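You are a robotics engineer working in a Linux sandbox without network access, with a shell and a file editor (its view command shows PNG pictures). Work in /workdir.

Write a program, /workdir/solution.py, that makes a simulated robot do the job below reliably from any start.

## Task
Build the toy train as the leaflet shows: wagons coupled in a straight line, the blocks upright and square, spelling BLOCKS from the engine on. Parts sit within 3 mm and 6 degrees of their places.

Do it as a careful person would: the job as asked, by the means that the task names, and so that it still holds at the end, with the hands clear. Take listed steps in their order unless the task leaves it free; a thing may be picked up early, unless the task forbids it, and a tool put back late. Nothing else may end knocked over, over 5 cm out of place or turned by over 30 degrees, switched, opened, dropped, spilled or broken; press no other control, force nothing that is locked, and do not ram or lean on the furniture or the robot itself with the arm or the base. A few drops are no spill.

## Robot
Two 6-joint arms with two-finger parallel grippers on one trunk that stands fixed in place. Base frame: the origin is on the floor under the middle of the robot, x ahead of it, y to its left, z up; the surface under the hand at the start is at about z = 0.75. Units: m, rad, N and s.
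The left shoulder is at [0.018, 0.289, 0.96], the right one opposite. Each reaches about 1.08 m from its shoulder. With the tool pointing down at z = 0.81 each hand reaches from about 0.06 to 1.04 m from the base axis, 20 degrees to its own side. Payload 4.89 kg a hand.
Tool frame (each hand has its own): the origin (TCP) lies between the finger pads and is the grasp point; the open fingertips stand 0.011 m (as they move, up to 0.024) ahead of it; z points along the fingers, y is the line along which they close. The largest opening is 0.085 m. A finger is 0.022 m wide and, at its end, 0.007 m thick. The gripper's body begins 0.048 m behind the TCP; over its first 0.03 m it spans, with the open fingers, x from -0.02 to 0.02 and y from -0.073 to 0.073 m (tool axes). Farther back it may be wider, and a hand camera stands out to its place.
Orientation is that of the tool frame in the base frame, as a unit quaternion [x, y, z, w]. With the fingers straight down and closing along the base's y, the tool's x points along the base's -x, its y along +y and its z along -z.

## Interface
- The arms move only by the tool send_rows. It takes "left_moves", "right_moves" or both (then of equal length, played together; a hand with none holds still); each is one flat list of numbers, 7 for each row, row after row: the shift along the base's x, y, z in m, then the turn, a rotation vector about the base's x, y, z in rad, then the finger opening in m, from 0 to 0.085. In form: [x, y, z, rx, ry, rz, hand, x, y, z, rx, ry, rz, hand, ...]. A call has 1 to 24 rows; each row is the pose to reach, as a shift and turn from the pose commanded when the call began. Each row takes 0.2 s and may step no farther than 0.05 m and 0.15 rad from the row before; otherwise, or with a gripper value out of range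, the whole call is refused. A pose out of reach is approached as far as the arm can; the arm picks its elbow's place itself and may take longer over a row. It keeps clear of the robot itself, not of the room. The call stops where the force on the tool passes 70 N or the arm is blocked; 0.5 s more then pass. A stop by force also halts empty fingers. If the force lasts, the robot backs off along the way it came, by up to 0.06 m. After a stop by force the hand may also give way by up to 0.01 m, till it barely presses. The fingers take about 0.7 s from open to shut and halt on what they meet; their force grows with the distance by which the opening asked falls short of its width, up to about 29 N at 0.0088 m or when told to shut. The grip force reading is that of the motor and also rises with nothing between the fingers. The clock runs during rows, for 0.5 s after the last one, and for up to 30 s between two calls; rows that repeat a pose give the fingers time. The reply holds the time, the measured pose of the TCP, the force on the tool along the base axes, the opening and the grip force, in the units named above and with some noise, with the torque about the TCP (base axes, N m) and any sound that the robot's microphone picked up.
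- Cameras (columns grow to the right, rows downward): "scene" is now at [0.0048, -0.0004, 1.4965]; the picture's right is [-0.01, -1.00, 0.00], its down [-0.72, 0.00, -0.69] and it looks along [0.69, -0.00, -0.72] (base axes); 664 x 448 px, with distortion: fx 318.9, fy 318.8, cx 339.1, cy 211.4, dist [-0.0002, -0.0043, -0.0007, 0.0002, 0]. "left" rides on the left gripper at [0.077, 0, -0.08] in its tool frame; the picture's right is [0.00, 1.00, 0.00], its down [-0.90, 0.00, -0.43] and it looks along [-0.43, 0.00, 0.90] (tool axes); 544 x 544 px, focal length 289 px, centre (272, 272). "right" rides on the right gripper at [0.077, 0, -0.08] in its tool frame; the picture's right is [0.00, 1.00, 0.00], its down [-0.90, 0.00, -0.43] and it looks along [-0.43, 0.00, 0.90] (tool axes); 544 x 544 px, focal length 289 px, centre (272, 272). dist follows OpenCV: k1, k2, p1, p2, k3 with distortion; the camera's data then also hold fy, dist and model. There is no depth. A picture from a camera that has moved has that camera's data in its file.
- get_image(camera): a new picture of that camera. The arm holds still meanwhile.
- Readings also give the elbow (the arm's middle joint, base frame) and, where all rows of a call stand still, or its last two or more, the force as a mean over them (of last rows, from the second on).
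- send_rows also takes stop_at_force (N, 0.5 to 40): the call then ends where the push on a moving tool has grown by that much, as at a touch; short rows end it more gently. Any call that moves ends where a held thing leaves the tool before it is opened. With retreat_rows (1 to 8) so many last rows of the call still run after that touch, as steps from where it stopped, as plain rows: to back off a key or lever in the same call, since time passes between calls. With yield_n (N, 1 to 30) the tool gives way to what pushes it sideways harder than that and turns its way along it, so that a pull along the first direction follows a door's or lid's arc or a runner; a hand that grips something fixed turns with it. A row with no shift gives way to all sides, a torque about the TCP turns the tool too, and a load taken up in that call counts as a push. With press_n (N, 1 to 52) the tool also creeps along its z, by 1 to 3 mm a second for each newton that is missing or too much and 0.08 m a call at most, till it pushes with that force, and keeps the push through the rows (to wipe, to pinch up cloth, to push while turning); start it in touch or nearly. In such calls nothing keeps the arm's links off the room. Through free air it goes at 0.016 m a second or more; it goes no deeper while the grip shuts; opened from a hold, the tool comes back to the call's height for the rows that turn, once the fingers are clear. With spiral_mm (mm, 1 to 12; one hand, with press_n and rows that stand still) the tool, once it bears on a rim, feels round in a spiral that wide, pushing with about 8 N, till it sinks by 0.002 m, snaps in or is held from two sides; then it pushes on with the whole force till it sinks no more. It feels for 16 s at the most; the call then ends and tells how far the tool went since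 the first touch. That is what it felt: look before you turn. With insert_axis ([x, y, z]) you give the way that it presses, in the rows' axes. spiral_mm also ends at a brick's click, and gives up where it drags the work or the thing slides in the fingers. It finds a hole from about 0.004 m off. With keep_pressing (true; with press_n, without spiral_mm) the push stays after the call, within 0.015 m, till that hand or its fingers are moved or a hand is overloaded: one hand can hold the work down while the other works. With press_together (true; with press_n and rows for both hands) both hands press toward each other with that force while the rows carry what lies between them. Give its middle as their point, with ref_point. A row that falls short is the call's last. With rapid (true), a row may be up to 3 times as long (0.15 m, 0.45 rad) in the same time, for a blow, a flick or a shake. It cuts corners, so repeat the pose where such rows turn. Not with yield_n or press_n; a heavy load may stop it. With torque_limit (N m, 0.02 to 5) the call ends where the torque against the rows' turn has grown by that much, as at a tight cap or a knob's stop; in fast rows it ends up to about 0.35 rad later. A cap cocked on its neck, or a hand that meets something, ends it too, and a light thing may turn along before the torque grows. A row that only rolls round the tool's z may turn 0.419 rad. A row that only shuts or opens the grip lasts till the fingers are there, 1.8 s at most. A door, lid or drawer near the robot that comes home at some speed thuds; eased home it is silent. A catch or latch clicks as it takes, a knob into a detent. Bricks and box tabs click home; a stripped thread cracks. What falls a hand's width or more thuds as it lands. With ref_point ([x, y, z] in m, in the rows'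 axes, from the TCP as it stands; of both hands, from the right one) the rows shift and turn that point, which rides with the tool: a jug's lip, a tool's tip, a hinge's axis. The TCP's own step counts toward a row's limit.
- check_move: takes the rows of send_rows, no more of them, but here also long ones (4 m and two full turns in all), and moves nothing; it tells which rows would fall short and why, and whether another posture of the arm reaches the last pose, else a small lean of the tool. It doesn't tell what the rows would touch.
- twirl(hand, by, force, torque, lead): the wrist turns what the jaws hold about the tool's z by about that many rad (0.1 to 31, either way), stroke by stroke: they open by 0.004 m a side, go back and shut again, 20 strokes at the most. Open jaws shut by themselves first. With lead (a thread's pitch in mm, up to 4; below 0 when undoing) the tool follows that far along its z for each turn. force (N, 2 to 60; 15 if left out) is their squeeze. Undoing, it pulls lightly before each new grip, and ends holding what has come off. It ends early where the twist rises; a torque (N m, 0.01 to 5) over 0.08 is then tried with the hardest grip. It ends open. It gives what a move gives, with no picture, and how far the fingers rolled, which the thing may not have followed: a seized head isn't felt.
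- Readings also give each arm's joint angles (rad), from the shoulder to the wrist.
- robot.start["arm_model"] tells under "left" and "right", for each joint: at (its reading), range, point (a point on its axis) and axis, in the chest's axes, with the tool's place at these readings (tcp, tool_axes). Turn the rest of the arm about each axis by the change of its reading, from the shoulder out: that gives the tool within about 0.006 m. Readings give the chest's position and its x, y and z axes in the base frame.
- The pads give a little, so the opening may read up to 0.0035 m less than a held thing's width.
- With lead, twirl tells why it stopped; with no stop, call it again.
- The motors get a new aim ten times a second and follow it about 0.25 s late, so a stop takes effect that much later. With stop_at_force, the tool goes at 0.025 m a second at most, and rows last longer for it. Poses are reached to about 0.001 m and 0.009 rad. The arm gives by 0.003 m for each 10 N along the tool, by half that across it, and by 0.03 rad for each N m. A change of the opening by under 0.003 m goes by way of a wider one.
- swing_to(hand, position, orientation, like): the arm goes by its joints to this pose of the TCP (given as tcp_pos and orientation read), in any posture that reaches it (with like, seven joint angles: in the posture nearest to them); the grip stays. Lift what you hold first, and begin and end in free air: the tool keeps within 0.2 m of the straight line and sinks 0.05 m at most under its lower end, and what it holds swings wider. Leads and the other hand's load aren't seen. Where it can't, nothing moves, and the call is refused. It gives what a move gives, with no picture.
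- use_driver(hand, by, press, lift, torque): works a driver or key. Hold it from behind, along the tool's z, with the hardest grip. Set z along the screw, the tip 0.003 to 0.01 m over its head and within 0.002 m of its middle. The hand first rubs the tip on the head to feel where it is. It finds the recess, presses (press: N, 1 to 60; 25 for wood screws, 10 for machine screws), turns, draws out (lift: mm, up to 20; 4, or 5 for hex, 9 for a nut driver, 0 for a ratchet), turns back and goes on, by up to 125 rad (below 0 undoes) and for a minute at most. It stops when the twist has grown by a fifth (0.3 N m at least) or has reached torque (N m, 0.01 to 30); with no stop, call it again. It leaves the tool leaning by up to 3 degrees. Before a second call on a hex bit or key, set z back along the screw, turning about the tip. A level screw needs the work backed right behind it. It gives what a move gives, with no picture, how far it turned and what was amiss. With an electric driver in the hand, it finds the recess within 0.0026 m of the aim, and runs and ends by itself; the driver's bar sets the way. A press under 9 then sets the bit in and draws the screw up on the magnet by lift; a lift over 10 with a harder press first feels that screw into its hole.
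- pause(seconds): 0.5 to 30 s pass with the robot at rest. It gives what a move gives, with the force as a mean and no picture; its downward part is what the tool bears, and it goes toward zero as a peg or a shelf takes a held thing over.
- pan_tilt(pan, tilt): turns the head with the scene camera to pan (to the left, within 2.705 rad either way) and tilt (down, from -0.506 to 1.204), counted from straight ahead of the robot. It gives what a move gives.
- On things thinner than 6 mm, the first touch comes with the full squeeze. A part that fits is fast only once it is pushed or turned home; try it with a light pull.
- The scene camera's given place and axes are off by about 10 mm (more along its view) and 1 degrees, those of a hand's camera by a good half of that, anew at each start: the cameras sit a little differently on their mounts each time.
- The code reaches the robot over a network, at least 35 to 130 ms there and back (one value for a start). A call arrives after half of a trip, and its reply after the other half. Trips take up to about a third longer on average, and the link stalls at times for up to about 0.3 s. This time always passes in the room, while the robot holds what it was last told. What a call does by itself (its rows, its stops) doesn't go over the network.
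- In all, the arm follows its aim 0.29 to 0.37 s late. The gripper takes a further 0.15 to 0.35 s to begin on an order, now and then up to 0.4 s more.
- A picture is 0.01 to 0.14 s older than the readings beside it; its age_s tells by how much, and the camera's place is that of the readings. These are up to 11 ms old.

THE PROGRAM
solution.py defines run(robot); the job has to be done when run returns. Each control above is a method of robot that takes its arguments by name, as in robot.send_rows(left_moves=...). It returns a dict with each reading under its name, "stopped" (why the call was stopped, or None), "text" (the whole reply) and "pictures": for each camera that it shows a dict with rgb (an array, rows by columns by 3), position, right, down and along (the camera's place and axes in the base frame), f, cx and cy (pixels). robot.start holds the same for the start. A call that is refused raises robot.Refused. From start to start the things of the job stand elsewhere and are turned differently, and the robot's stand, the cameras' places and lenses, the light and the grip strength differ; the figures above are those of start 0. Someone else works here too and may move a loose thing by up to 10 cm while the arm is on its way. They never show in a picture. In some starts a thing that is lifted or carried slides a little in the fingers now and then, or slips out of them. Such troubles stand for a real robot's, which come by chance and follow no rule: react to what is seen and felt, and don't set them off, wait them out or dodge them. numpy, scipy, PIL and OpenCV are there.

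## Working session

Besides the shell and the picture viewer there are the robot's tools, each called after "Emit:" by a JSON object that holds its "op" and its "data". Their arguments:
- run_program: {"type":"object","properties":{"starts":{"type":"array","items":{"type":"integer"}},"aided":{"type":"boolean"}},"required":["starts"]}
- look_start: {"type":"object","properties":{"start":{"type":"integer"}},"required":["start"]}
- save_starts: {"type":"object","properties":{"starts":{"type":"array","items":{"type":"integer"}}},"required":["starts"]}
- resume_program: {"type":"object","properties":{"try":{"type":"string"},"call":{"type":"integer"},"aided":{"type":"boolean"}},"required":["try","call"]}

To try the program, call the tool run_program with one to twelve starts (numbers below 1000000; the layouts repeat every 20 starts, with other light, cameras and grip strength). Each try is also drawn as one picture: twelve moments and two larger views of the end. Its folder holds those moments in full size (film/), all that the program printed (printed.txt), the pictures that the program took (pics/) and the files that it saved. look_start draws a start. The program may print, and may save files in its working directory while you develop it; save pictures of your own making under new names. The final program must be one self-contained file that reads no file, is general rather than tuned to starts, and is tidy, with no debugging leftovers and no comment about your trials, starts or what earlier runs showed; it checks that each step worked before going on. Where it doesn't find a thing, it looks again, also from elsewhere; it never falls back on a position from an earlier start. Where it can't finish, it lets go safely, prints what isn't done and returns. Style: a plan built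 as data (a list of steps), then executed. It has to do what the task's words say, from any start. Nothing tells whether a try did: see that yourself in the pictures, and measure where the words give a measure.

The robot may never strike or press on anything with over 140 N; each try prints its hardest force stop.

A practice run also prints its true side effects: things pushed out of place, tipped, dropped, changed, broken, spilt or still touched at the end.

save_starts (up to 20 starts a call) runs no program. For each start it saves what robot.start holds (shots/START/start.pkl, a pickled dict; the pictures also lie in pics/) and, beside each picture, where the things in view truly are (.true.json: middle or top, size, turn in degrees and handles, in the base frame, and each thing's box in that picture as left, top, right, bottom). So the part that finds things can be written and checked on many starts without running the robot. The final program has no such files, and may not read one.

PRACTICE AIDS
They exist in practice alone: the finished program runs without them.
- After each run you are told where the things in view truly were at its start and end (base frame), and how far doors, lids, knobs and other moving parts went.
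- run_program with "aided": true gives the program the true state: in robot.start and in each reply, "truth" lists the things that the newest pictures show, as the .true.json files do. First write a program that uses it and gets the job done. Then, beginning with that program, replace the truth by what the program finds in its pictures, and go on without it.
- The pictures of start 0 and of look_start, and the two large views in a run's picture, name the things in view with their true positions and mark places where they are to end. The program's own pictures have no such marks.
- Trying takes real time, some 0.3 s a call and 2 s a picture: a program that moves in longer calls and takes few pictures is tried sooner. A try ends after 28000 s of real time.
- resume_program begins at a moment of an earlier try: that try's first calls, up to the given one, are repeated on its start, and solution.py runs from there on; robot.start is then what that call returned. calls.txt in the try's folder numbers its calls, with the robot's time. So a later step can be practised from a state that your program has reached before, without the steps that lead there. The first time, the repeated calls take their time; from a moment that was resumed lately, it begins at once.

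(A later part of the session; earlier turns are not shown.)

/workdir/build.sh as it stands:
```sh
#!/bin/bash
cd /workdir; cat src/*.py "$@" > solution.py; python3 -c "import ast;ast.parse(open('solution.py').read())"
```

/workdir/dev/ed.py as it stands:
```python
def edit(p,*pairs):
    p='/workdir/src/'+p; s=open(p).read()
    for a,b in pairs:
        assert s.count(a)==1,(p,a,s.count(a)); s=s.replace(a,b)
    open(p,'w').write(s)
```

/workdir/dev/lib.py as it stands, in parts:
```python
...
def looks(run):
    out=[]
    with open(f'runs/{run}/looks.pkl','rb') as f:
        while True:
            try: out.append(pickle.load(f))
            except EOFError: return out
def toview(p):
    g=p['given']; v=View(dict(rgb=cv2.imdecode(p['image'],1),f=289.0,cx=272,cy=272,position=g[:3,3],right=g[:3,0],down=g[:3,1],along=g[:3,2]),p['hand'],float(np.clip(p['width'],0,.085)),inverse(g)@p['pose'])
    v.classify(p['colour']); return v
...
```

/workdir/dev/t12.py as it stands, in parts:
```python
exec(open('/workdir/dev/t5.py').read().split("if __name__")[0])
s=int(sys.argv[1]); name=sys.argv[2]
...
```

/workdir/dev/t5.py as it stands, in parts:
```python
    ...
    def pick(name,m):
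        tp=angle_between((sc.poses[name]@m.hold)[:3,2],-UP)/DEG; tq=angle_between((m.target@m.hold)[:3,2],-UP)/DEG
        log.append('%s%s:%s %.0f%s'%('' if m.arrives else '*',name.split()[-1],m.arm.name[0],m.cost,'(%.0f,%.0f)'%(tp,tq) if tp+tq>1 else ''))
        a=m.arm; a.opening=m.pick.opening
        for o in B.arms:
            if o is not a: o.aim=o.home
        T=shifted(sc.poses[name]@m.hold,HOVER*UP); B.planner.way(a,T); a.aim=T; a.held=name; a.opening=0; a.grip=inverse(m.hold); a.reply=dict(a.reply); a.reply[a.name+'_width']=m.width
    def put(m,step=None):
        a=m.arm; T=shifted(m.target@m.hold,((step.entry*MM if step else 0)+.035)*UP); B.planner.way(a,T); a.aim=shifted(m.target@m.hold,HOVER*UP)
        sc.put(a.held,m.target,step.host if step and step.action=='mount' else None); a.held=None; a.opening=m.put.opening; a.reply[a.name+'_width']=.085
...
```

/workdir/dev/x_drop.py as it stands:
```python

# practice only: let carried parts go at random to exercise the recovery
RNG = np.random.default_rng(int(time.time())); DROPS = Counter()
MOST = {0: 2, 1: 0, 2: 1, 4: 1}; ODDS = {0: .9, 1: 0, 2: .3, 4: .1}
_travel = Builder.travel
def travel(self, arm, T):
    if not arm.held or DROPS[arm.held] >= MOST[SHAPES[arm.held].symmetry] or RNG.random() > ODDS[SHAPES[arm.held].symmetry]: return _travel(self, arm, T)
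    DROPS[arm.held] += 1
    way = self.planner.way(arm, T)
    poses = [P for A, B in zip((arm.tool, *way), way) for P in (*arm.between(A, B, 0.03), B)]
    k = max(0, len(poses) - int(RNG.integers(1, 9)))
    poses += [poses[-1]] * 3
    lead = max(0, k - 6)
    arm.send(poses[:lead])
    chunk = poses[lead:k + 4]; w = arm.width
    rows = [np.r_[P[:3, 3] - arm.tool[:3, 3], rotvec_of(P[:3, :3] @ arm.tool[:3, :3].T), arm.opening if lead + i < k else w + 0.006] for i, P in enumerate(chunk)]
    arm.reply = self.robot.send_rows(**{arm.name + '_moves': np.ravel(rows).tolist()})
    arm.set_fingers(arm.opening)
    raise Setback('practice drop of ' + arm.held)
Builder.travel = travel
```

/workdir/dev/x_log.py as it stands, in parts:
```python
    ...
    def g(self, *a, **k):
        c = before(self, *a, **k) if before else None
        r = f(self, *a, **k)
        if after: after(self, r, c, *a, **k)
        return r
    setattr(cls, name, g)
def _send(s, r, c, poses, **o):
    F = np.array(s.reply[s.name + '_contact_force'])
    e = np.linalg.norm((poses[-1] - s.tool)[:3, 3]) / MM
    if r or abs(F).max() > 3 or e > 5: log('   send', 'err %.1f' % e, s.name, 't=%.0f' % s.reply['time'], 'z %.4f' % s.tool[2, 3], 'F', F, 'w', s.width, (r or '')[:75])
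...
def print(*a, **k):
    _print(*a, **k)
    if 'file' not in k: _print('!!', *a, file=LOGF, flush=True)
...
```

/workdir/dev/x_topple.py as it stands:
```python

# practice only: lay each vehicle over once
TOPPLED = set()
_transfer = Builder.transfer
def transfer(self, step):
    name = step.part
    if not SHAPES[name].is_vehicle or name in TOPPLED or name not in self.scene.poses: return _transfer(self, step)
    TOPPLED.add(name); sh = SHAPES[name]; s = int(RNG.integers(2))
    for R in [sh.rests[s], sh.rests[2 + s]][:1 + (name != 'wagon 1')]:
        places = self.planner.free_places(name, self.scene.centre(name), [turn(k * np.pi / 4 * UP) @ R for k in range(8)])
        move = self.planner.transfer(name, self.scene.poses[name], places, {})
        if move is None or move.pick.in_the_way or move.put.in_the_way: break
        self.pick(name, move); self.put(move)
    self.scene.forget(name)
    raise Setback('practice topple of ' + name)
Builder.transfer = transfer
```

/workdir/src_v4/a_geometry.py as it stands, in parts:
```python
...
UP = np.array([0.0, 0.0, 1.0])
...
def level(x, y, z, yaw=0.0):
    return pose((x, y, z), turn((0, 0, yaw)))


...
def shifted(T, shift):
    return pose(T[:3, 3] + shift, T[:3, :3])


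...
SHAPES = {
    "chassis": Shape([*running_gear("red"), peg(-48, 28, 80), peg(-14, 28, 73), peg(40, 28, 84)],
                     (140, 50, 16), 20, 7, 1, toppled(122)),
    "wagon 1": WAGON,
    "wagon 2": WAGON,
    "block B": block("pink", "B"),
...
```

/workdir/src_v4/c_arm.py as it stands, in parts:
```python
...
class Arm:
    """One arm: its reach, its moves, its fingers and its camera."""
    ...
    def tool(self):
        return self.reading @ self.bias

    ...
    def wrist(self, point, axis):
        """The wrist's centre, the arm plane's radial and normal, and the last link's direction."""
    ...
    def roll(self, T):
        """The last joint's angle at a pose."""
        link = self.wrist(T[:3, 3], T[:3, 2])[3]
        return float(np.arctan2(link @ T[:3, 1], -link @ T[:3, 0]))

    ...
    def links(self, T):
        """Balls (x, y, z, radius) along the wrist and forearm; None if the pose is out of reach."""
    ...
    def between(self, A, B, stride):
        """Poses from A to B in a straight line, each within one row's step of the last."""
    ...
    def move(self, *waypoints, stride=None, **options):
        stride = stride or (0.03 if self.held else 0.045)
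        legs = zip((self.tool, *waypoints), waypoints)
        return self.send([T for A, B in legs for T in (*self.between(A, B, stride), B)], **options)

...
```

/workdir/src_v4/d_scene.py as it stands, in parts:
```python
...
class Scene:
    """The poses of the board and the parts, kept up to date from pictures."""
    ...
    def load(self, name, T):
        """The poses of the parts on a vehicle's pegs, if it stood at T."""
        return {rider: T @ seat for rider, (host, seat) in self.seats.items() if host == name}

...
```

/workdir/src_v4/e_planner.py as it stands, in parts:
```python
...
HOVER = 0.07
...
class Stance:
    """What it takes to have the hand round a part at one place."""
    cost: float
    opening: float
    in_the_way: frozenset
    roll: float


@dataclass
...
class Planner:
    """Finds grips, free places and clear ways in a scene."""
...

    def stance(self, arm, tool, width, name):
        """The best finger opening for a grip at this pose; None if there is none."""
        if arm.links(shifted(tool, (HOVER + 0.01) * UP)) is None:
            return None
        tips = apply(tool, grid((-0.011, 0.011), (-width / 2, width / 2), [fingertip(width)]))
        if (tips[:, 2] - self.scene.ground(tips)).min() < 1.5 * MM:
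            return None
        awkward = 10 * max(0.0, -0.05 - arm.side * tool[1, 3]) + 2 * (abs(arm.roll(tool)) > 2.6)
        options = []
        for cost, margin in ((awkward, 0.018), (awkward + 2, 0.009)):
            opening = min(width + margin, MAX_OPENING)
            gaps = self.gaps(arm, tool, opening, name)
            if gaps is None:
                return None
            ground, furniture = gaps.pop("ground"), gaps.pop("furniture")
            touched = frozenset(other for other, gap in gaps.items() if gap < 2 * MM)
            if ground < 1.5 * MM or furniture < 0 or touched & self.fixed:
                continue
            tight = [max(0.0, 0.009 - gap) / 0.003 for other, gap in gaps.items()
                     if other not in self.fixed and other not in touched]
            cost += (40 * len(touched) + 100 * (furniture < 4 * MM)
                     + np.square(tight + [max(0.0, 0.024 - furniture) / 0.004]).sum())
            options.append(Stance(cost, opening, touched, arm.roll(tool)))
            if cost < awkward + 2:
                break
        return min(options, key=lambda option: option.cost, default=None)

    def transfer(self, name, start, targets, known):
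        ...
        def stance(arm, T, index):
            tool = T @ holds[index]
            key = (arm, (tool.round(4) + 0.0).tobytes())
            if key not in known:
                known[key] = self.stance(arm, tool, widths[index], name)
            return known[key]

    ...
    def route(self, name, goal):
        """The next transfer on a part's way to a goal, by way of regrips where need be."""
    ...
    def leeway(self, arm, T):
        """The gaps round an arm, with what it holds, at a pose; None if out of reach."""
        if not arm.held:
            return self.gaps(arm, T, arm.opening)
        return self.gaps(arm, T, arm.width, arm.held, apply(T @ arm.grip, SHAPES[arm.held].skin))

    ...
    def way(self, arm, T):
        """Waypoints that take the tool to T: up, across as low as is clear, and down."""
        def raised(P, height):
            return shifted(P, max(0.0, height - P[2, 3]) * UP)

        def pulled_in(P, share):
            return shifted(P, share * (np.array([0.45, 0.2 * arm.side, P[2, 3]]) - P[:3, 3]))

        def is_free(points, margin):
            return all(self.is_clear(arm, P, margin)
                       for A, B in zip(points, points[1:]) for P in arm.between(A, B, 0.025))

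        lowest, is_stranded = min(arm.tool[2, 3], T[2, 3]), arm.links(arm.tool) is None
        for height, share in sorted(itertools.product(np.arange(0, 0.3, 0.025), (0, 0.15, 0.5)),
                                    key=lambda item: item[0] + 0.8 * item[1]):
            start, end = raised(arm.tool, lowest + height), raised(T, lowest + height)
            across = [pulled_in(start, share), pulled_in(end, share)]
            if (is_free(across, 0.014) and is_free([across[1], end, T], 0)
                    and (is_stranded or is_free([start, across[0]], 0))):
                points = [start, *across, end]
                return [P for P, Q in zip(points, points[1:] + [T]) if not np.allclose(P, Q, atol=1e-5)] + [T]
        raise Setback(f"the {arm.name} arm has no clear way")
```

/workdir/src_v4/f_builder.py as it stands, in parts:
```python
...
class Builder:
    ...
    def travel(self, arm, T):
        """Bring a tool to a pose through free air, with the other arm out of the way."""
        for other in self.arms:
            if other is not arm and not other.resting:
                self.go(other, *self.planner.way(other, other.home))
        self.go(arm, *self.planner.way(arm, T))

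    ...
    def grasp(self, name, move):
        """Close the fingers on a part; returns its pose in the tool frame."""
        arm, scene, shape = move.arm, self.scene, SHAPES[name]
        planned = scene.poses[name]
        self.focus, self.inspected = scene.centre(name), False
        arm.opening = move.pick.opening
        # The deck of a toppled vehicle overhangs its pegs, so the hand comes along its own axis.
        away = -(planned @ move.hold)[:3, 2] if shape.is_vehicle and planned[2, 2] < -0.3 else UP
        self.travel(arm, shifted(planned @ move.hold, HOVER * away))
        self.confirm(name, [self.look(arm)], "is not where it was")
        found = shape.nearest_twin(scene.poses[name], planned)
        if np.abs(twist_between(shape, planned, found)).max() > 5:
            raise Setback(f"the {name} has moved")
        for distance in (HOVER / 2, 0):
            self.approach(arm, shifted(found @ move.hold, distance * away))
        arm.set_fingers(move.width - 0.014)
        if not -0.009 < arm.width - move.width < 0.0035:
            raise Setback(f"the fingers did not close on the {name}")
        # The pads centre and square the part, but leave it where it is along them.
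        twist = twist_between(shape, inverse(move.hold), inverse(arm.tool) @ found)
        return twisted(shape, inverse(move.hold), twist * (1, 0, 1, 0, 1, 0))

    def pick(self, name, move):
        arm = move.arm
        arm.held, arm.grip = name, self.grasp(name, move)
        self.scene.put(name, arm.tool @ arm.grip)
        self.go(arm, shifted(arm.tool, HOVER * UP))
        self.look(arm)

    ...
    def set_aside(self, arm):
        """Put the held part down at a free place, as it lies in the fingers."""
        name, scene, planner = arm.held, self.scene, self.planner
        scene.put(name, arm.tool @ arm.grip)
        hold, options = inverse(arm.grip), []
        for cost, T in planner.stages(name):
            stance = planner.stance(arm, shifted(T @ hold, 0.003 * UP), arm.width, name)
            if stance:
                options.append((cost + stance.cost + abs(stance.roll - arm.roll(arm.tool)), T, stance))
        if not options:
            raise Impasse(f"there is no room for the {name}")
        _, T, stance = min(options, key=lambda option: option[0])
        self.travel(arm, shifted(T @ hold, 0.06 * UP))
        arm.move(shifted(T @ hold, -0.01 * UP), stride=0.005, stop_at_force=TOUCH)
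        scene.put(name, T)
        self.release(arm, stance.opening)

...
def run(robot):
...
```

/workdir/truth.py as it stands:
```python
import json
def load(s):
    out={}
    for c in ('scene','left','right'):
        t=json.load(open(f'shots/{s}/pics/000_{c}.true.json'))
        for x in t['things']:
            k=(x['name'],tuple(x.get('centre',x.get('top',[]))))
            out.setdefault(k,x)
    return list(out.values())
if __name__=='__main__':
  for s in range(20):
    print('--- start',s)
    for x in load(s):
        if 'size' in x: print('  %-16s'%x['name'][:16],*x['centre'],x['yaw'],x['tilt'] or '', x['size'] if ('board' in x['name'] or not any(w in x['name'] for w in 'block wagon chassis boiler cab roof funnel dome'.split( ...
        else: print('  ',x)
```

```bash
cd /workdir && export OMP_NUM_THREADS=1 OPENBLAS_NUM_THREADS=1 && grep -n -B3 'no clear way' runs/021_start223/log.txt | head -8 | cut -c1-150; cat > dev/t26.py <<'EOF'
exec(open('/workdir/dev/lib.py').read())
np.set_printoptions(suppress=True,linewidth=200,precision=3)
def restore(run,i):
    s=int(run.split('start')[1])
    class R: start=pickle.load(open(f'shots/{s}/start.pkl','rb'))
    p=looks(run)[i]
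    sc=Scene(p['board']); sc.poses=dict(p['poses']); sc.seats=dict(p['seats']); sc.case=p['case']
    arms=[Arm(R,n) for n in ('left','right')]; pl=Planner(sc,arms); pl.line=p['line']
    def at(a,T,w):
        a.reply=dict(a.reply); a.reply[a.name+'_tcp_pos']=T[:3,3]; a.reply[a.name+'_orientation']=Rotation.from_matrix(T[:3,:3]).as_quat(); a.reply[a.name+'_width']=w
    for a in arms: at(a,toview(p).tool if a.name==p['hand'] else a.home,p['width'] if a.name==p['hand'] else .085)
    return sc,arms,pl,at
def explain(pl,a,T):
    print('from',a.tool[:3,3],a.tool[:3,2],a.roll(a.tool),'to',T[:3,3],T[:3,2],a.roll(T))
    print('start',pl.leeway(a,a.tool),'\nend',pl.leeway(a,T))
    for h in (0,.025,.05,.1,.15):
        lo=min(a.tool[2,3],T[2,3]); r=lambda P:shifted(P,max(0,lo+h-P[2,3])*UP)
        print(h,[ (lambda g: None if g is None else (min(g,key=g.get)[:5],round(min(g.values())*1000)))(pl.leeway(a,P)) for P in a.between(r(a.tool),r(T),.04)])
if __name__=='__main__':
    sc,arms,pl,at=restore('021_start251',31); pl.fixed={'chassis'}
    m=pl.route('boiler',sc.poses['chassis']@level(-.031,0,.028)); print(m.arm.name,m.cost); a=m.arm; a.opening=m.pick.opening
    T=shifted(sc.poses['boiler']@m.hold,HOVER*UP); explain(pl,a,T)
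    try: print(len(pl.way(a,T)))
    except Setback as e: print(e)
    L=looks('021_start223'); i=[k for k,p in enumerate(L) if 'chassis' in p['poses'] and p['poses']['chassis'][0,3]<.55 and not p['held']][0]
    sc,arms,pl,at=restore('021_start223',i)
    m=pl.route('chassis',pl.line); print(m.arm.name,m.cost,m.width); a=m.arm; a.opening=m.pick.opening; print(sc.poses['chassis'])
    T=shifted(sc.poses['chassis']@m.hold,HOVER*UP); explain(pl,a,T)
    try: print(len(pl.way(a,T)))
    except Setback as e: print(e)
EOF
python3 dev/t26.py
```

```text
110-  look 30 right t=234
111-   track chassis True [0.78] [ 0.2  0.3 -0.   0.  -0.  -0.3] 1
112-PICK chassis right cost 95.0 arrives tilts 62 60 at [ 0.4874 -0.0054  0.7873]
113:!! stand chassis: the right arm has no clear way
--
123-   track block K True [0.8] [ 0.1 -0.   0.  -0.   0.  -0.1] 1
124-   track cab True [0.95] [-0.1  0.5 -0.  -0.   0.   0. ] 2
125-PICK chassis right cost 94.8 arrives tilts 62 60 at [ 0.4888 -0.0052  0.7872]
left 0.8009023622446934
from [0.641 0.09  0.864] [-0.002 -0.    -1.   ] 1.2499799066697899 to [0.936 0.223 0.862] [-0. -0. -1.] -0.1699831877239955
start {'ground': np.float64(0.08457293624869144), 'furniture': np.float64(0.2118661043609973), 'chassis': np.float64(0.026205364688874085)} 
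end {'ground': np.float64(0.08326289423293765), 'furniture': np.float64(0.09728667534405398)}
0 [('chass', 12), ('chass', 12), ('chass', 30), ('chass', 30), ('chass', 30), ('groun', 84), ('groun', 84), ('groun', 84), ('groun', 84), ('groun', 84), ('groun', 83), ('groun', 83), ('groun', 83)]
0.025 [('chass', 30), ('chass', 30), ('chass', 30), ('chass', 30), ('groun', 108), ('groun', 108), ('groun', 108), ('groun', 108), ('groun', 108), ('groun', 108), ('groun', 108), ('groun', 108), None]
0.05 [('groun', 133), ('groun', 133), ('groun', 133), ('groun', 133), ('groun', 133), ('groun', 133), ('groun', 133), ('groun', 133), ('groun', 133), ('groun', 133), ('groun', 133), ('groun', 133), None]
0.1 [('groun', 183), ('groun', 183), ('groun', 183), ('groun', 183), ('groun', 183), ('groun', 183), ('groun', 183), ('groun', 183), ('groun', 183), ('groun', 183), ('groun', 183), None, None]
0.15 [('groun', 233), ('groun', 233), ('groun', 233), ('groun', 233), ('groun', 233), ('groun', 233), ('groun', 233), ('groun', 233), ('groun', 233), ('furni', 219), None, None, None]
the left arm has no clear way
right 94.9962571210026 0.009999999999999998
[[ 0.705 -0.376  0.602  0.475]
 [-0.709 -0.374  0.598 -0.018]
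 [-0.    -0.848 -0.53   0.798]
 [ 0.     0.     0.     1.   ]]
from [ 0.469 -0.017  0.868] [ 0.785  0.371 -0.496] 1.480330789390882 to [0.504 0.031 0.852] [-0.626 -0.622 -0.469] -0.07070974903784441
start {'ground': np.float64(0.08611695176571033), 'furniture': np.float64(0.4033575210876591), 'chassis': np.float64(0.02659413026663017)} 
end {'ground': np.float64(0.08066057982586639), 'furniture': np.float64(0.19282948043215423), 'chassis': np.float64(0.01393201510394438)}
0 [('chass', 26), ('chass', 25), ('chass', 25), ('chass', 25), ('chass', 26), ('chass', 26), ('chass', 25), ('chass', 22), ('chass', 19), ('chass', 16), ('chass', 13), ('chass', 11), ('chass', 10), ('chass', 9), ('chass', 9), ('chass', 9), ('chass', 9), ('chass', 9), ('chass', 9), ('chass', 9), ('chass', 10), ('chass', 12), ('chass', 14)]
0.025 [('chass', 30), ('chass', 30), ('chass', 30), ('chass', 30), ('chass', 30), ('chass', 30), ('chass', 30), ('chass', 30), ('chass', 29), ('chass', 27), ('chass', 26), ('chass', 25), ('chass', 24), ('chass', 25), ('chass', 25), ('chass', 26), ('chass', 26), ('chass', 27), ('chass', 27), ('chass', 29), ('chass', 30), ('chass', 30), ('chass', 30)]
0.05 [('chass', 30), ('chass', 30), ('chass', 30), ('chass', 30), ('chass', 30), ('chass', 30), ('chass', 30), ('chass', 30), ('chass', 30), ('chass', 30), ('chass', 30), ('chass', 30), ('chass', 30), ('chass', 30), ('chass', 30), ('chass', 30), ('chass', 30), ('chass', 30), ('chass', 30), ('chass', 30), ('chass', 30), ('chass', 30), ('chass', 30)]
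0.1 [('groun', 169), ('groun', 168), ('groun', 168), ('groun', 168), ('groun', 169), ('groun', 170), ('groun', 172), ('groun', 174), ('groun', 174), ('groun', 173), ('groun', 172), ('groun', 171), ('groun', 172), ('groun', 170), ('groun', 169), ('groun', 169), ('groun', 169), ('groun', 170), ('groun', 171), ('groun', 173), ('groun', 175), ('groun', 178), None]
0.15 [('groun', 219), ('groun', 218), ('groun', 218), ('groun', 218), ('groun', 219), ('groun', 220), ('groun', 222), ('groun', 224), ('groun', 224), ('groun', 223), ('groun', 222), ('groun', 221), ('groun', 222), ('groun', 220), ('groun', 219), ('groun', 219), ('groun', 219), ('groun', 220), ('groun', 221), ('groun', 223), ('groun', 225), None, None]
3
```

```bash
cd /workdir && export OMP_NUM_THREADS=1 OPENBLAS_NUM_THREADS=1 && cat > dev/t27.py <<'EOF'
__name__='x'; exec(open('/workdir/dev/t26.py').read())
sc,arms,pl,at=restore('021_start223',30)
m=pl.route('chassis',pl.line); a=m.arm; a.opening=m.pick.opening; print(m.arm.name,m.cost,m.arrives)
G=sc.poses['chassis']@m.hold
for d in (0,.02,.04,.07):
    T=shifted(G,-d*G[:3,2]); print(d,pl.leeway(a,T),a.wrist(T[:3,3],T[:3,2])[0])
T=shifted(G,-HOVER*G[:3,2]); explain(pl,a,T)
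EOF
python3 dev/t27.py; cat src/a_geometry.py
```

```text
right 94.9962571210026 True
0 {'ground': np.float64(0.010660579825866323), 'furniture': np.float64(0.19282948043215423), 'chassis': np.float64(0.0010833998506410564)} [0.656 0.182 0.896]
0.02 None [0.668 0.194 0.905]
0.04 None [0.681 0.207 0.914]
0.07 None [0.7   0.225 0.928]
from [ 0.469 -0.017  0.868] [ 0.785  0.371 -0.496] 1.480330789390882 to [0.548 0.075 0.815] [-0.626 -0.622 -0.469] -0.06581136334821239
start {'ground': np.float64(0.08611695176571033), 'furniture': np.float64(0.4033575210876591), 'chassis': np.float64(0.02659413026663017)} 
end None
0 [('chass', 23), ('chass', 19), ('chass', 16), ('chass', 13), ('chass', 11), ('chass', 10), ('chass', 7), ('chass', 8), ('chass', 8), ('chass', 9), ('chass', 11), ('chass', 13), ('chass', 16), ('chass', 18), ('chass', 20), ('chass', 22), ('chass', 24), ('chass', 26), ('chass', 28), ('chass', 30), None, None, None]
0.025 [('chass', 23), ('chass', 20), ('chass', 17), ('chass', 15), ('chass', 15), ('chass', 13), ('chass', 14), ('chass', 14), ('chass', 16), ('chass', 18), ('chass', 21), ('chass', 24), ('chass', 25), ('chass', 25), ('chass', 26), ('chass', 27), ('chass', 29), ('chass', 30), ('chass', 30), ('chass', 30), None, None, None]
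0.05 [('chass', 24), ('chass', 21), ('chass', 19), ('chass', 19), ('chass', 18), ('chass', 18), ('chass', 18), ('chass', 21), ('chass', 24), ('chass', 28), ('chass', 30), ('chass', 30), ('chass', 30), ('chass', 30), ('chass', 30), ('chass', 30), ('chass', 30), ('chass', 30), ('chass', 30), ('chass', 30), None, None, None]
0.1 [('chass', 30), ('chass', 30), ('chass', 30), ('chass', 30), ('chass', 30), ('chass', 30), ('groun', 135), ('groun', 137), ('groun', 137), ('groun', 136), ('groun', 135), ('groun', 134), ('groun', 135), ('groun', 133), ('groun', 132), ('groun', 132), ('groun', 132), ('groun', 133), ('groun', 134), ('groun', 136), None, None, None]
0.15 [('groun', 181), ('groun', 181), ('groun', 180), ('groun', 181), ('groun', 182), ('groun', 183), ('groun', 185), ('groun', 187), ('groun', 187), ('groun', 186), ('groun', 185), ('groun', 184), ('groun', 185), ('groun', 183), ('groun', 182), ('groun', 182), ('groun', 182), ('groun', 183), ('groun', 184), None, None, None, None]
"""Build the toy train of the leaflet on the work board.

The hand cameras are calibrated on the board, the parts are found by fitting their shapes to
the pictures, and then the steps of PLAN are carried out and checked one by one.
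Poses are 4 x 4 matrices in the base frame and in metres; shapes are written in millimetres.
"""
import itertools
from collections import Counter
from dataclasses import dataclass
from functools import lru_cache

import cv2
import numpy as np
from scipy.linalg import block_diag
from scipy.spatial import ConvexHull
from scipy.spatial.transform import Rotation

MM = 1e-3
DEG = np.pi / 180
UP = np.array([0.0, 0.0, 1.0])


# ---------------------------------------------------------------- poses

def turn(rotvec):
    return cv2.Rodrigues(np.asarray(rotvec, float))[0]


def rotvec_of(R):
    return Rotation.from_matrix(R).as_rotvec()


def pose(p=(0, 0, 0), R=np.eye(3)):
    T = np.eye(4)
    T[:3, :3], T[:3, 3] = R, p
    return T


def level(x, y, z, yaw=0.0):
    return pose((x, y, z), turn((0, 0, yaw)))


def inverse(T):
    return np.linalg.inv(T)


def apply(T, points):
    return np.asarray(points) @ T[:3, :3].T + T[:3, 3]


def shifted(T, shift):
    return pose(T[:3, 3] + shift, T[:3, :3])


def turned_about(T, point, R):
    return pose(point + R @ (T[:3, 3] - point), R @ T[:3, :3])


def unit(v):
    return v / np.maximum(np.linalg.norm(v, axis=-1, keepdims=True), 1e-12)


def angle_between(a, b):
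    return float(np.arccos(np.clip(np.dot(a, b), -1, 1)))


def swing(a, b):
    """The shortest rotation vector that takes direction a to direction b."""
    return unit(np.cross(a, b)) * angle_between(a, b)


def is_near(A, B, distance, angle):
    return (np.linalg.norm(A[:3, 3] - B[:3, 3]) < distance
            and np.sum(A[:3, :3] * B[:3, :3]) > 1 + 2 * np.cos(angle))


def yaw_of(T):
    return float(np.arctan2(T[1, 0], T[0, 0]))


def wrapped(angle, period=2 * np.pi):
    return (angle + period / 2) % period - period / 2


def grid(*axes):
    return np.stack(np.meshgrid(*axes, indexing="ij"), -1).reshape(-1, len(axes))


# ---------------------------------------------------------------- shapes

SIGNS = grid(*[(-1.0, 1.0)] * 3)
OCTANT = unit(np.array([(a, b, 4.0 - a - b) for a in range(5) for b in range(5 - a)]))


class Solid:
    """A convex piece of one paint: fine vertices for outlines, a few planes for rays and gaps."""

    def __init__(self, fine, coarse, paint):
        self.vertices, self.paint = fine * MM, paint
        self.planes = np.unique(ConvexHull(coarse * MM).equations.round(6), axis=0)
        self.centre = (self.vertices.min(0) + self.vertices.max(0)) / 2
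        self.radius = np.linalg.norm(coarse * MM - self.centre, axis=1).max()

    def distance(self, points):
        return (points @ self.planes[:, :3].T + self.planes[:, 3]).max(1)


def box(centre, size, rounding, paint):
    half = np.array(size) / 2
    fine = (SIGNS[:, None] * (half - rounding + rounding * OCTANT)).reshape(-1, 3)
    coarse = SIGNS * (half - 0.1 * rounding)
    if rounding > 3:
        coarse = (SIGNS[:, None] * (half - 0.6 * rounding * (1 - np.eye(3)))).reshape(-1, 3)
    return Solid(fine + centre, coarse + centre, paint)


def rod(centre, profile, paint, axis=2):
    """A body of revolution from its (radius, height) profile."""
    def rings(count):
        a = np.arange(count) * 2 * np.pi / count
        points = np.vstack([np.c_[r * np.cos(a), r * np.sin(a), 0 * a + h] for r, h in profile])
        return np.roll(points, axis - 2, axis=1) + centre
    return Solid(rings(32), rings(12), paint)


def hole(x, z, side=1):
    return rod((x, 0, z), [(5.4, -0.5 * side), (5.4, 0.05 * side)], "hole")


def bore(x, height):
    return [hole(x, height), hole(x, 0, -1)]


def peg(x, foot, top, radius=5.0):
    return rod((x, 0, 0), [(radius, foot), (radius, top - 2), (radius - 1.6, top)], "wood")


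def running_gear(paint):
    tyre = [(15.2, -4.5), (17, -2.7), (17, 2.7), (15.2, 4.5)]
    wheels = [rod((x, y, 17), tyre, paint, axis=1) for x in (-46, 46) for y in (-30, 30)]
    return [box((0, 0, 20), (140, 50, 16), 2, "wood"), *wheels,
            box((81, 0, 15), (26, 18, 6), 0.5, "wood"), peg(85, 18, 36, 4.0)]


LYING = turn((np.pi / 2, 0, 0))
ON_END = turn((0, np.pi / 2, 0))
INVERTED = turn((np.pi, 0, 0))


@dataclass(eq=False)
class Shape:
    """A kind of part. Its origin is the middle of its underside; x points to the train's tail."""
    solids: list
    size: tuple                 # of the body that the fingers take, mm
    middle: float               # height of that body's middle, mm
    reach_in: float             # how far the fingertips go past the middle, mm
    symmetry: int               # equal turns about z; 0 for a round part
    rests: tuple = ()           # the ways it can lie, other than upright
    two_sided: bool = False     # top and bottom are alike
    marking: str = ""           # key of MARKINGS for the picture on its four sides

    def __post_init__(self):
        self.vertices = np.vstack([s.vertices for s in self.solids])
        self.centre = np.array([0, 0, self.middle * MM])
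        self.radius = np.linalg.norm(self.vertices - self.centre, axis=1).max()
        self.height = self.vertices[:, 2].max()
        self.is_vehicle = self.symmetry == 1
        samples = grid(*[np.linspace(a, b, int((b - a) / 0.006) + 2)
                         for a, b in zip(self.vertices.min(0), self.vertices.max(0))])
        depth = np.min([s.distance(samples) for s in self.solids], axis=0)
        self.skin = samples[np.abs(depth + 0.002) < 0.0035]

    def twins(self, T):
        """The poses in which the part looks and serves the same as in T."""
        count = self.symmetry or 12
        spins = [T @ level(0, 0, 0, 2 * np.pi * k / count) for k in range(count)]
        flipped = turned_about(np.eye(4), self.centre, INVERTED)
        return spins + [P @ flipped for P in spins if self.two_sided]

    def nearest_twin(self, T, model):
        if self.symmetry == 0:
            spin = T[:3, :3].T @ model[:3, :3]
            return T @ level(0, 0, 0, np.arctan2(spin[1, 0] - spin[0, 1], spin[0, 0] + spin[1, 1]))
        return max(self.twins(T), key=lambda P: np.sum(P[:3, :3] * model[:3, :3]))


def toppled(angle):
    """How a vehicle can lie: on the wheels of one side, or rolled on until its pegs touch."""
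    return tuple(turn((roll * DEG, 0, 0)) for roll in (90, -90, angle, -angle))


def block(paint, letter):
    return Shape([box((0, 0, 18), (36, 36, 36), 2, paint), *bore(0, 36)], (36, 36, 36), 18, 8, 4,
                 two_sided=letter == "O", marking=letter)


WAGON = Shape([*running_gear("black"), peg(-47, 28, 56), peg(0, 28, 56), peg(47, 28, 56),
               rod((-88, 0, 0), [(12, 20), (12, 28)], "black"),
               box((-74, 0, 24), (8, 14, 8), 0.3, "black")], (140, 50, 16), 20, 9, 1, toppled(142))
SHAPES = {
    "chassis": Shape([*running_gear("red"), peg(-48, 28, 80), peg(-14, 28, 73), peg(40, 28, 84)],
                     (140, 50, 16), 20, 7, 1, toppled(122)),
    "wagon 1": WAGON,
    "wagon 2": WAGON,
    "block B": block("pink", "B"),
    "block L": block("orange", "L"),
    "block O": block("yellow", "O"),
    "block C": block("green", "C"),
    "block K": block("blue", "K"),
    "block S": block("purple", "S"),
    "cab": Shape([box((0, 0, 23), (42, 42, 46), 2.3, "red"), *bore(0, 46),
                  box((0, 0, 30.6), (42.3, 27, 19.5), 0.1, "window"),
                  box((0, 0, 30.6), (27, 42.3, 19.5), 0.1, "window")], (42, 42, 46), 23, 9, 4,
                 (LYING,), marking="window"),
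    "boiler": Shape([box((0, 0, 17), (69.6, 38, 34), 6, "black"), *bore(-17, 34), *bore(17, 34)],
                    (70, 38, 34), 17, 7, 2, (LYING, ON_END), two_sided=True),
    "roof": Shape([box((0, 0, 8), (52, 52, 16), 4, "white"), *bore(0, 16)], (52, 52, 16), 8, 5, 4,
                  (LYING,), two_sided=True),
    "funnel": Shape([rod((0, 0, 0), [(11, 0), (11, 26)], "grey"),
                     rod((0, 0, 0), [(11, 24.8), (14, 30), (14, 32)], "grey"), *bore(0, 32)],
                    (28, 28, 32), 16, 7, 0, (turn((84 * DEG, 0, 0)), INVERTED)),
    "dome": Shape([rod((0, 0, 0), [(11.5, 0), (12, 0.5), (12, 13.6), (11.1, 16.8), (8.5, 19.5),
                                   (4.6, 21.4), (1.5, 21.9)], "yellow"), hole(0, 0, -1)],
                  (24, 24, 22), 11, 8, 0, (LYING, INVERTED)),
}
BOARD = Shape([box((0, 0, -0.2), (376, 856, 0.4), 0.01, "board")], (400, 880, 9), 0, 0, 2)
BOARD_HALF = np.array(BOARD.size[:2]) * MM / 2
BOARD_THICKNESS = BOARD.size[2] * MM
PIN = np.array([85, 0, 36]) * MM
RING = np.array([-88, 0, 20]) * MM


# ---------------------------------------------------------------- the hand

CAMERA = pose((0.077, 0, -0.08), turn((0, -25.5 * DEG, 0)) @ turn(np.pi / 2 * UP))
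MAX_OPENING = 0.085


def fingertip(opening):
    """How far the fingertips stand ahead of the TCP."""
    return np.sqrt(0.0572 ** 2 - (opening / 2 - 0.0049) ** 2) - 0.0321


def bar(a, b, thickness, width):
    """A finger link between two (y, z) joints of the tool frame."""
    rim = np.array([(np.cos(t), np.sin(t)) for t in np.arange(8) * np.pi / 4]) * thickness / 2
    side = np.vstack([np.add(a, rim), np.add(b, rim)])
    points = np.vstack([np.c_[np.full(len(side), x), side] for x in (-width / 2, width / 2)])
    return Solid(points, points, "hand")


@lru_cache(maxsize=None)
def gripper(opening_mm):
    """The solids of the hand in the tool frame, and points spread over their faces."""
    half, tip = opening_mm / 2, fingertip(opening_mm * MM) / MM
    lean = np.arcsin((half - 4.9) / 57.2) + 60 * DEG
    solids = [box((0, 0, -62), (40, 30, 26), 0.1, "hand"),
              rod((0, 0, 0), [(38, -150), (38, -84), (24, -64)], "hand"),
              box((-43, 0, -103), (26, 36, 42), 0.1, "hand")]
    for s in (-1, 1):
        inner, outer = (s * (half + 7.8), tip - 44.8), (s * (half + 25.7), tip - 51.3)
        knuckle = (s * (30.6 + 32.1 * np.sin(lean)), -83.4 + 32.1 * np.cos(lean))
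        solids += [box((0, s * (half + 3.7), tip - 19), (22, 7.4, 38), 0.1, "hand"),
                   bar((s * (half + 8), tip - 11), (s * (half + 9), tip - 42), 10, 15),
                   bar(inner, outer, 13, 17), bar((s * 12.7, -76.9), inner, 13, 39),
                   bar(knuckle, outer, 13, 28), bar((s * 30.6, -83.4), knuckle, 16, 28)]
    points = []
    for solid in solids + [box((80, 0, -94), (44, 36, 44), 0.1, "hand")]:
        low, high = solid.vertices.min(0), solid.vertices.max(0)
        step = 0.0055 if high[2] > 0 else 0.01
        samples = grid(*[np.linspace(a, b, int((b - a) / step) + 2) for a, b in zip(low, high)])
        points.append(samples[np.abs(solid.distance(samples) + 0.001) < 0.002])
    return solids, np.vstack(points)
```

```bash
cd /workdir && export OMP_NUM_THREADS=1 OPENBLAS_NUM_THREADS=1 && cat dev/ed.py && python3 - <<'EOF'
exec(open('/workdir/dev/ed.py').read())
edit('src/e_planner.py',
('''    in_the_way: frozenset
    roll: float
''','''    in_the_way: frozenset
    roll: float
    away: np.ndarray            # the direction from which the hand comes
'''),
('''    def stance(self, arm, tool, width, name):
        """The best finger opening for a grip at this pose; None if there is none."""
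        if arm.links(shifted(tool, (HOVER + 0.01) * UP)) is None:
            return None
''','''    def stance(self, arm, name, T, hold, width):
        """The best finger opening for a grip on a part at T; None if there is none."""
        tool = T @ hold
        # The deck of a toppled vehicle overhangs its pegs, so the hand comes along its own axis.
        away = -tool[:3, 2] if SHAPES[name].is_vehicle and T[2, 2] < -0.3 else UP
        if any(arm.links(shifted(tool, (HOVER + 0.01) * direction)) is None for direction in (UP, away)):
            return None
'''),
('''Stance(cost, opening, touched, arm.roll(tool)))''','''Stance(cost, opening, touched, arm.roll(tool), away))'''),
('''            tool = T @ holds[index]
            key = (arm, (tool.round(4) + 0.0).tobytes())
            if key not in known:
                known[key] = self.stance(arm, tool, widths[index], name)
''','''            key = (arm, ((T @ holds[index]).round(4) + 0.0).tobytes())
            if key not in known:
                known[key] = self.stance(arm, name, T, holds[index], widths[index])
'''),
('''            across = [pulled_in(start, share), pulled_in(end, share)]
''','''            across = [pulled_in(start, share), pulled_in(end, share)]
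            # At the edge of its reach the arm cannot rise straight up; it does so on a slant.
            start = arm.tool if arm.links(start) is None and not is_stranded else start
            end = T if arm.links(end) is None else end
'''),
)
edit('src/f_builder.py',
('''        # The deck of a toppled vehicle overhangs its pegs, so the hand comes along its own axis.
        away = -(planned @ move.hold)[:3, 2] if shape.is_vehicle and planned[2, 2] < -0.3 else UP
        self.travel(arm, shifted(planned @ move.hold, HOVER * away))
''','''        self.travel(arm, shifted(planned @ move.hold, HOVER * move.pick.away))
'''),
('''distance * away))''','''distance * move.pick.away))'''),
('''planner.stance(arm, shifted(T @ hold, 0.003 * UP), arm.width, name)''','''planner.stance(arm, name, shifted(T, 0.003 * UP), hold, arm.width)'''),
)
edit('dev/x_log.py',('''def _send(s, r, c, poses, **o):
''','''def _send(s, r, c, poses, **o):
    if not poses: return
'''))
edit('dev/t5.py',
('''            if o is not a: o.aim=o.home
        T=shifted(sc.poses[name]@m.hold,HOVER*UP); B.planner.way(a,T); a.aim=T;''','''            if o is not a: B.planner.way(o,o.home); at(o,o.home)
        T=shifted(sc.poses[name]@m.hold,HOVER*UP); B.planner.way(a,T); at(a,T);'''),
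('''a.aim=shifted(m.target@m.hold,HOVER*UP)''','''at(a,shifted(m.target@m.hold,HOVER*UP))'''),
('''if __name__=='__main__':''','''def at(a,T):
    a.reply=dict(a.reply); a.reply[a.name+'_tcp_pos']=T[:3,3]; a.reply[a.name+'_orientation']=Rotation.from_matrix(T[:3,:3]).as_quat()
if __name__=='__main__':'''))
EOF
python3 dev/t26.py | grep -v '^0\|^start\|^end'; (python3 dev/t5.py 0 1 2 3 4 5 6 7 8 9 > /tmp/a.txt 2>&1 & python3 dev/t5.py 10 11 12 13 14 15 16 17 18 19 > /tmp/b.txt 2>&1; wait); cat /tmp/a.txt /tmp/b.txt | python3 dev/f.py
```

```text
def edit(p,*pairs):
    p='/workdir/src/'+p; s=open(p).read()
    for a,b in pairs:
        assert s.count(a)==1,(p,a,s.count(a)); s=s.replace(a,b)
    open(p,'w').write(s)
left 0.8009023622446934
from [0.641 0.09  0.864] [-0.002 -0.    -1.   ] 1.2499799066697899 to [0.936 0.223 0.862] [-0. -0. -1.] -0.1699831877239955
the left arm has no clear way
right 94.9962571210026 0.009999999999999998
[[ 0.705 -0.376  0.602  0.475]
 [-0.709 -0.374  0.598 -0.018]
 [-0.    -0.848 -0.53   0.798]
 [ 0.     0.     0.     1.   ]]
from [ 0.469 -0.017  0.868] [ 0.785  0.371 -0.496] 1.480330789390882 to [0.504 0.031 0.852] [-0.626 -0.622 -0.469] -0.07070974903784441
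3
0 14 line [0.68 0.19] 15s *funnel:l 1 boiler:l 8(30,30) K:r 19(45,45) slide 0.2 slide 0.2
1 14 line [0.59 0.22] 11s *roof:l 5(7,7) *K:r 1 *B:r 2 slide 0.2 slide 0.2
2 14 line [0.68 0.25] 12s *boiler:l 1 *roof:l 25(30,30) *K:l 1 slide 0.2 slide 0.2
3 14 line [0.64 0.02] 9s *L:r 1 roof:l 8(15,15) C:l 15(30,30) slide 0.2 slide 0.2
4 14 line [0.58 0.19] 12s *boiler:l 1 dome:r 17(30,30) *2:r 2 slide 0.2 slide 0.2
5 14 line [0.59 0.19] 11s boiler:l 9(30,30) funnel:l 11(15,15) *B:r 1 *O:r 1 slide 0.2 slide 0.2
6 14 line [0.55 0.18] 13s *roof:l 2(7,7) *cab:l 20(45,45) boiler:r 13(30,30) *C:r 1 slide 0.2 slide 0.2
7 14 line [0.59 0.18] 6s roof:l 8(15,15) *L:r 1 slide 0.1 slide 0.2
8 14 line [0.68 0.2 ] 14s *funnel:l 1 *cab:l 1 *boiler:l 25(8,8) dome:l 12(30,30) roof:l 12(30,30) slide 0.2 slide 0.2
9 14 line [0.59 0.18] 9s funnel:l 18(30,30) *B:r 1 slide 0.2 slide 0.2
10 14 line [0.56 0.18] 21s *funnel:l 21(45,45) *O:r 2 C:l 7(8,8) slide 0.2 slide 0.2
11 14 line [0.64 0.09] 10s *2:l 3 *cab:l 20(45,45) slide 0.2 slide 0.2
12 14 line [ 0.68 -0.01] 10s *roof:l 27(15,15) cab:l 11(8,8) *O:r 1 *S:r 2 C:r 9(30,30) slide 0.2 slide 0.2
13 14 line [0.59 0.19] 12s *boiler:l 25(45,45) funnel:l 8(30,30) *S:r 1 slide 0.1 slide 0.2
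14 14 line [0.57 0.18] 12s *1:l 1 funnel:l 14(30,30) dome:l 22(15,15) *L:r 1 slide 0.2 slide 0.2
15 14 line [0.6  0.17] 11s *roof:r 14(15,15) *S:r 1 slide 0.2 slide 0.2
16 14 line [0.56 0.19] 14s *dome:l 1 *funnel:l 20(45,45) slide 0.2 slide 0.2
17 14 line [0.53 0.18] 9s *cab:l 4(7,7) *C:r 1 slide 0.2 slide 0.2
18 14 line [0.65 0.18] 6s C:l 10(30,30) slide 0.1 slide 0.2
19 14 line [0.51 0.19] 8s *L:l 1 *cab:l 3 boiler:l 9(30,30) slide 0.1 slide 0.2Traceback (most recent call last):
  File "<stdin>", line 2, in <module>
  File "<string>", line 2, in edit
FileNotFoundError: [Errno 2] No such file or directory: '/workdir/src/src/e_planner.py'
```

```bash
cd /workdir && export OMP_NUM_THREADS=1 OPENBLAS_NUM_THREADS=1 && python3 - <<'EOF'
exec(open('/workdir/dev/ed.py').read())
edit('e_planner.py',
('''    in_the_way: frozenset
    roll: float
''','''    in_the_way: frozenset
    roll: float
    away: np.ndarray            # the direction from which the hand comes
'''),
('''    def stance(self, arm, tool, width, name):
        """The best finger opening for a grip at this pose; None if there is none."""
        if arm.links(shifted(tool, (HOVER + 0.01) * UP)) is None:
            return None
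''','''    def stance(self, arm, name, T, hold, width):
        """The best finger opening for a grip on a part at T; None if there is none."""
        tool = T @ hold
        # The deck of a toppled vehicle overhangs its pegs, so the hand comes along its own axis.
        away = -tool[:3, 2] if SHAPES[name].is_vehicle and T[2, 2] < -0.3 else UP
        if any(arm.links(shifted(tool, (HOVER + 0.01) * direction)) is None for direction in (UP, away)):
            return None
'''),
('''Stance(cost, opening, touched, arm.roll(tool)))''','''Stance(cost, opening, touched, arm.roll(tool), away))'''),
('''            tool = T @ holds[index]
            key = (arm, (tool.round(4) + 0.0).tobytes())
            if key not in known:
                known[key] = self.stance(arm, tool, widths[index], name)
''','''            key = (arm, ((T @ holds[index]).round(4) + 0.0).tobytes())
            if key not in known:
                known[key] = self.stance(arm, name, T, holds[index], widths[index])
'''),
('''            across = [pulled_in(start, share), pulled_in(end, share)]
''','''            across = [pulled_in(start, share), pulled_in(end, share)]
            # At the edge of its reach the arm cannot go straight up or down; it does so on a slant.
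            start = arm.tool if arm.links(start) is None and not is_stranded else start
            end = T if arm.links(end) is None else end
'''),
)
edit('f_builder.py',
('''        # The deck of a toppled vehicle overhangs its pegs, so the hand comes along its own axis.
        away = -(planned @ move.hold)[:3, 2] if shape.is_vehicle and planned[2, 2] < -0.3 else UP
        self.travel(arm, shifted(planned @ move.hold, HOVER * away))
''','''        self.travel(arm, shifted(planned @ move.hold, HOVER * move.pick.away))
'''),
('''distance * away))''','''distance * move.pick.away))'''),
('''planner.stance(arm, shifted(T @ hold, 0.003 * UP), arm.width, name)''','''planner.stance(arm, name, shifted(T, 0.003 * UP), hold, arm.width)'''),
)
edit('../dev/x_log.py',('''def _send(s, r, c, poses, **o):
''','''def _send(s, r, c, poses, **o):
    if not poses: return
'''))
edit('../dev/t5.py',
('''            if o is not a: o.aim=o.home
        T=shifted(sc.poses[name]@m.hold,HOVER*UP); B.planner.way(a,T); a.aim=T;''','''            if o is not a: B.planner.way(o,o.home); at(o,o.home)
        T=shifted(sc.poses[name]@m.hold,HOVER*UP); B.planner.way(a,T); at(a,T);'''),
('''a.aim=shifted(m.target@m.hold,HOVER*UP)''','''at(a,shifted(m.target@m.hold,HOVER*UP))'''),
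('''if __name__=='__main__':''','''def at(a,T):
    a.reply=dict(a.reply); a.reply[a.name+'_tcp_pos']=T[:3,3]; a.reply[a.name+'_orientation']=Rotation.from_matrix(T[:3,:3]).as_quat()
if __name__=='__main__':'''))
EOF
python3 dev/t26.py | grep -v '^0\|^start\|^end'; (python3 dev/t5.py 0 1 2 3 4 5 6 7 8 9 > /tmp/a.txt 2>&1 & python3 dev/t5.py 10 11 12 13 14 15 16 17 18 19 > /tmp/b.txt 2>&1; wait); cat /tmp/a.txt /tmp/b.txt | python3 dev/f.py
```

```text
left 0.8009023622446934
from [0.641 0.09  0.864] [-0.002 -0.    -1.   ] 1.2499799066697899 to [0.936 0.223 0.862] [-0. -0. -1.] -0.1699831877239955
4
left 95.86979947034303 0.009999999999999998
[[ 0.705 -0.376  0.602  0.475]
 [-0.709 -0.374  0.598 -0.018]
 [-0.    -0.848 -0.53   0.798]
 [ 0.     0.     0.     1.   ]]
from [0.3  0.42 1.12] [ 0.  0. -1.] 0.5870842667854314 to [0.504 0.031 0.852] [-0.626 -0.622 -0.469] -0.5846771358929469
3
0 14 line [0.68 0.19] 16s *funnel:l 1 boiler:l 8(30,30) K:r 20(45,45) slide 0.0 slide 0.0
1 14 line [0.59 0.22] 11s *roof:l 5(7,7) *K:r 1 *B:r 1 slide 0.0 slide 0.0
2 14 line [0.68 0.25] 12s *boiler:l 1 *roof:l 25(30,30) *K:l 1 slide 0.6 slide 0.0
3 14 line [0.64 0.02] 9s *L:r 1 roof:l 9(15,15) C:l 16(30,30) slide 0.1 slide 0.0
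4 14 line [0.58 0.19] 13s *boiler:l 1 dome:r 18(30,30) *2:l 3 slide 0.1 slide 0.0
5 14 line [0.59 0.19] 12s boiler:l 9(30,30) funnel:l 11(15,15) *B:r 2 *O:r 1 slide 0.1 slide 0.0
6 14 line [0.55 0.18] 13s *roof:l 2(7,7) *cab:l 20(45,45) boiler:r 14(30,30) *C:l 1 slide 0.1 slide 0.0
7 14 line [0.59 0.18] 6s roof:l 8(15,15) *L:l 1 slide 0.1 slide 0.0
8 14 line [0.68 0.2 ] 15s *funnel:l 1 *cab:l 1 *boiler:l 25(8,8) dome:l 12(30,30) roof:l 12(30,30) slide 0.0 slide 0.0
9 14 line [0.59 0.18] 10s funnel:l 18(30,30) *B:r 2 slide 0.0 slide 0.0
10 14 line [0.56 0.18] 23s *funnel:l 21(45,45) *O:r 3 C:l 8(8,8) slide 0.1 slide 0.0
11 14 line [0.64 0.09] 10s *2:l 3 *cab:l 20(45,45) slide 0.1 slide 0.0
12 14 line [ 0.68 -0.01] 12s *roof:l 27(15,15) cab:l 12(8,8) *O:r 2 *S:r 2 C:r 9(30,30) slide 0.1 slide 0.0
13 14 line [0.59 0.19] 12s *boiler:l 25(45,45) funnel:l 8(30,30) *S:r 2 slide 0.1 slide 0.0
14 14 line [0.57 0.18] 12s *1:l 1 funnel:l 14(30,30) dome:l 21(15,15) *L:r 2 slide 0.1 slide 0.0
15 14 line [0.6  0.17] 14s *roof:r 14(15,15) funnel:r 7(8,8) *S:r 2 slide 0.1 slide 0.0
16 14 line [0.56 0.19] 14s *dome:l 1 *funnel:l 20(45,45) slide 0.1 slide 0.0
17 14 line [0.53 0.18] 12s *cab:l 4(7,7) funnel:r 7(8,8) *C:r 2 slide 0.1 slide 0.0
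18 14 line [0.65 0.18] 7s C:l 11(30,30) slide 0.0 slide 0.0
19 14 line [0.51 0.19] 6s *L:l 1 *cab:l 2 boiler:l 8(30,30) slide 0.1 slide 0.0
```

```bash
cd /workdir && ./build.sh dev/x_log.py dev/x_drop.py dev/x_topple.py && python3 -c "import ast;ast.parse(open('solution.py').read())"
```

```text
(no output)
```

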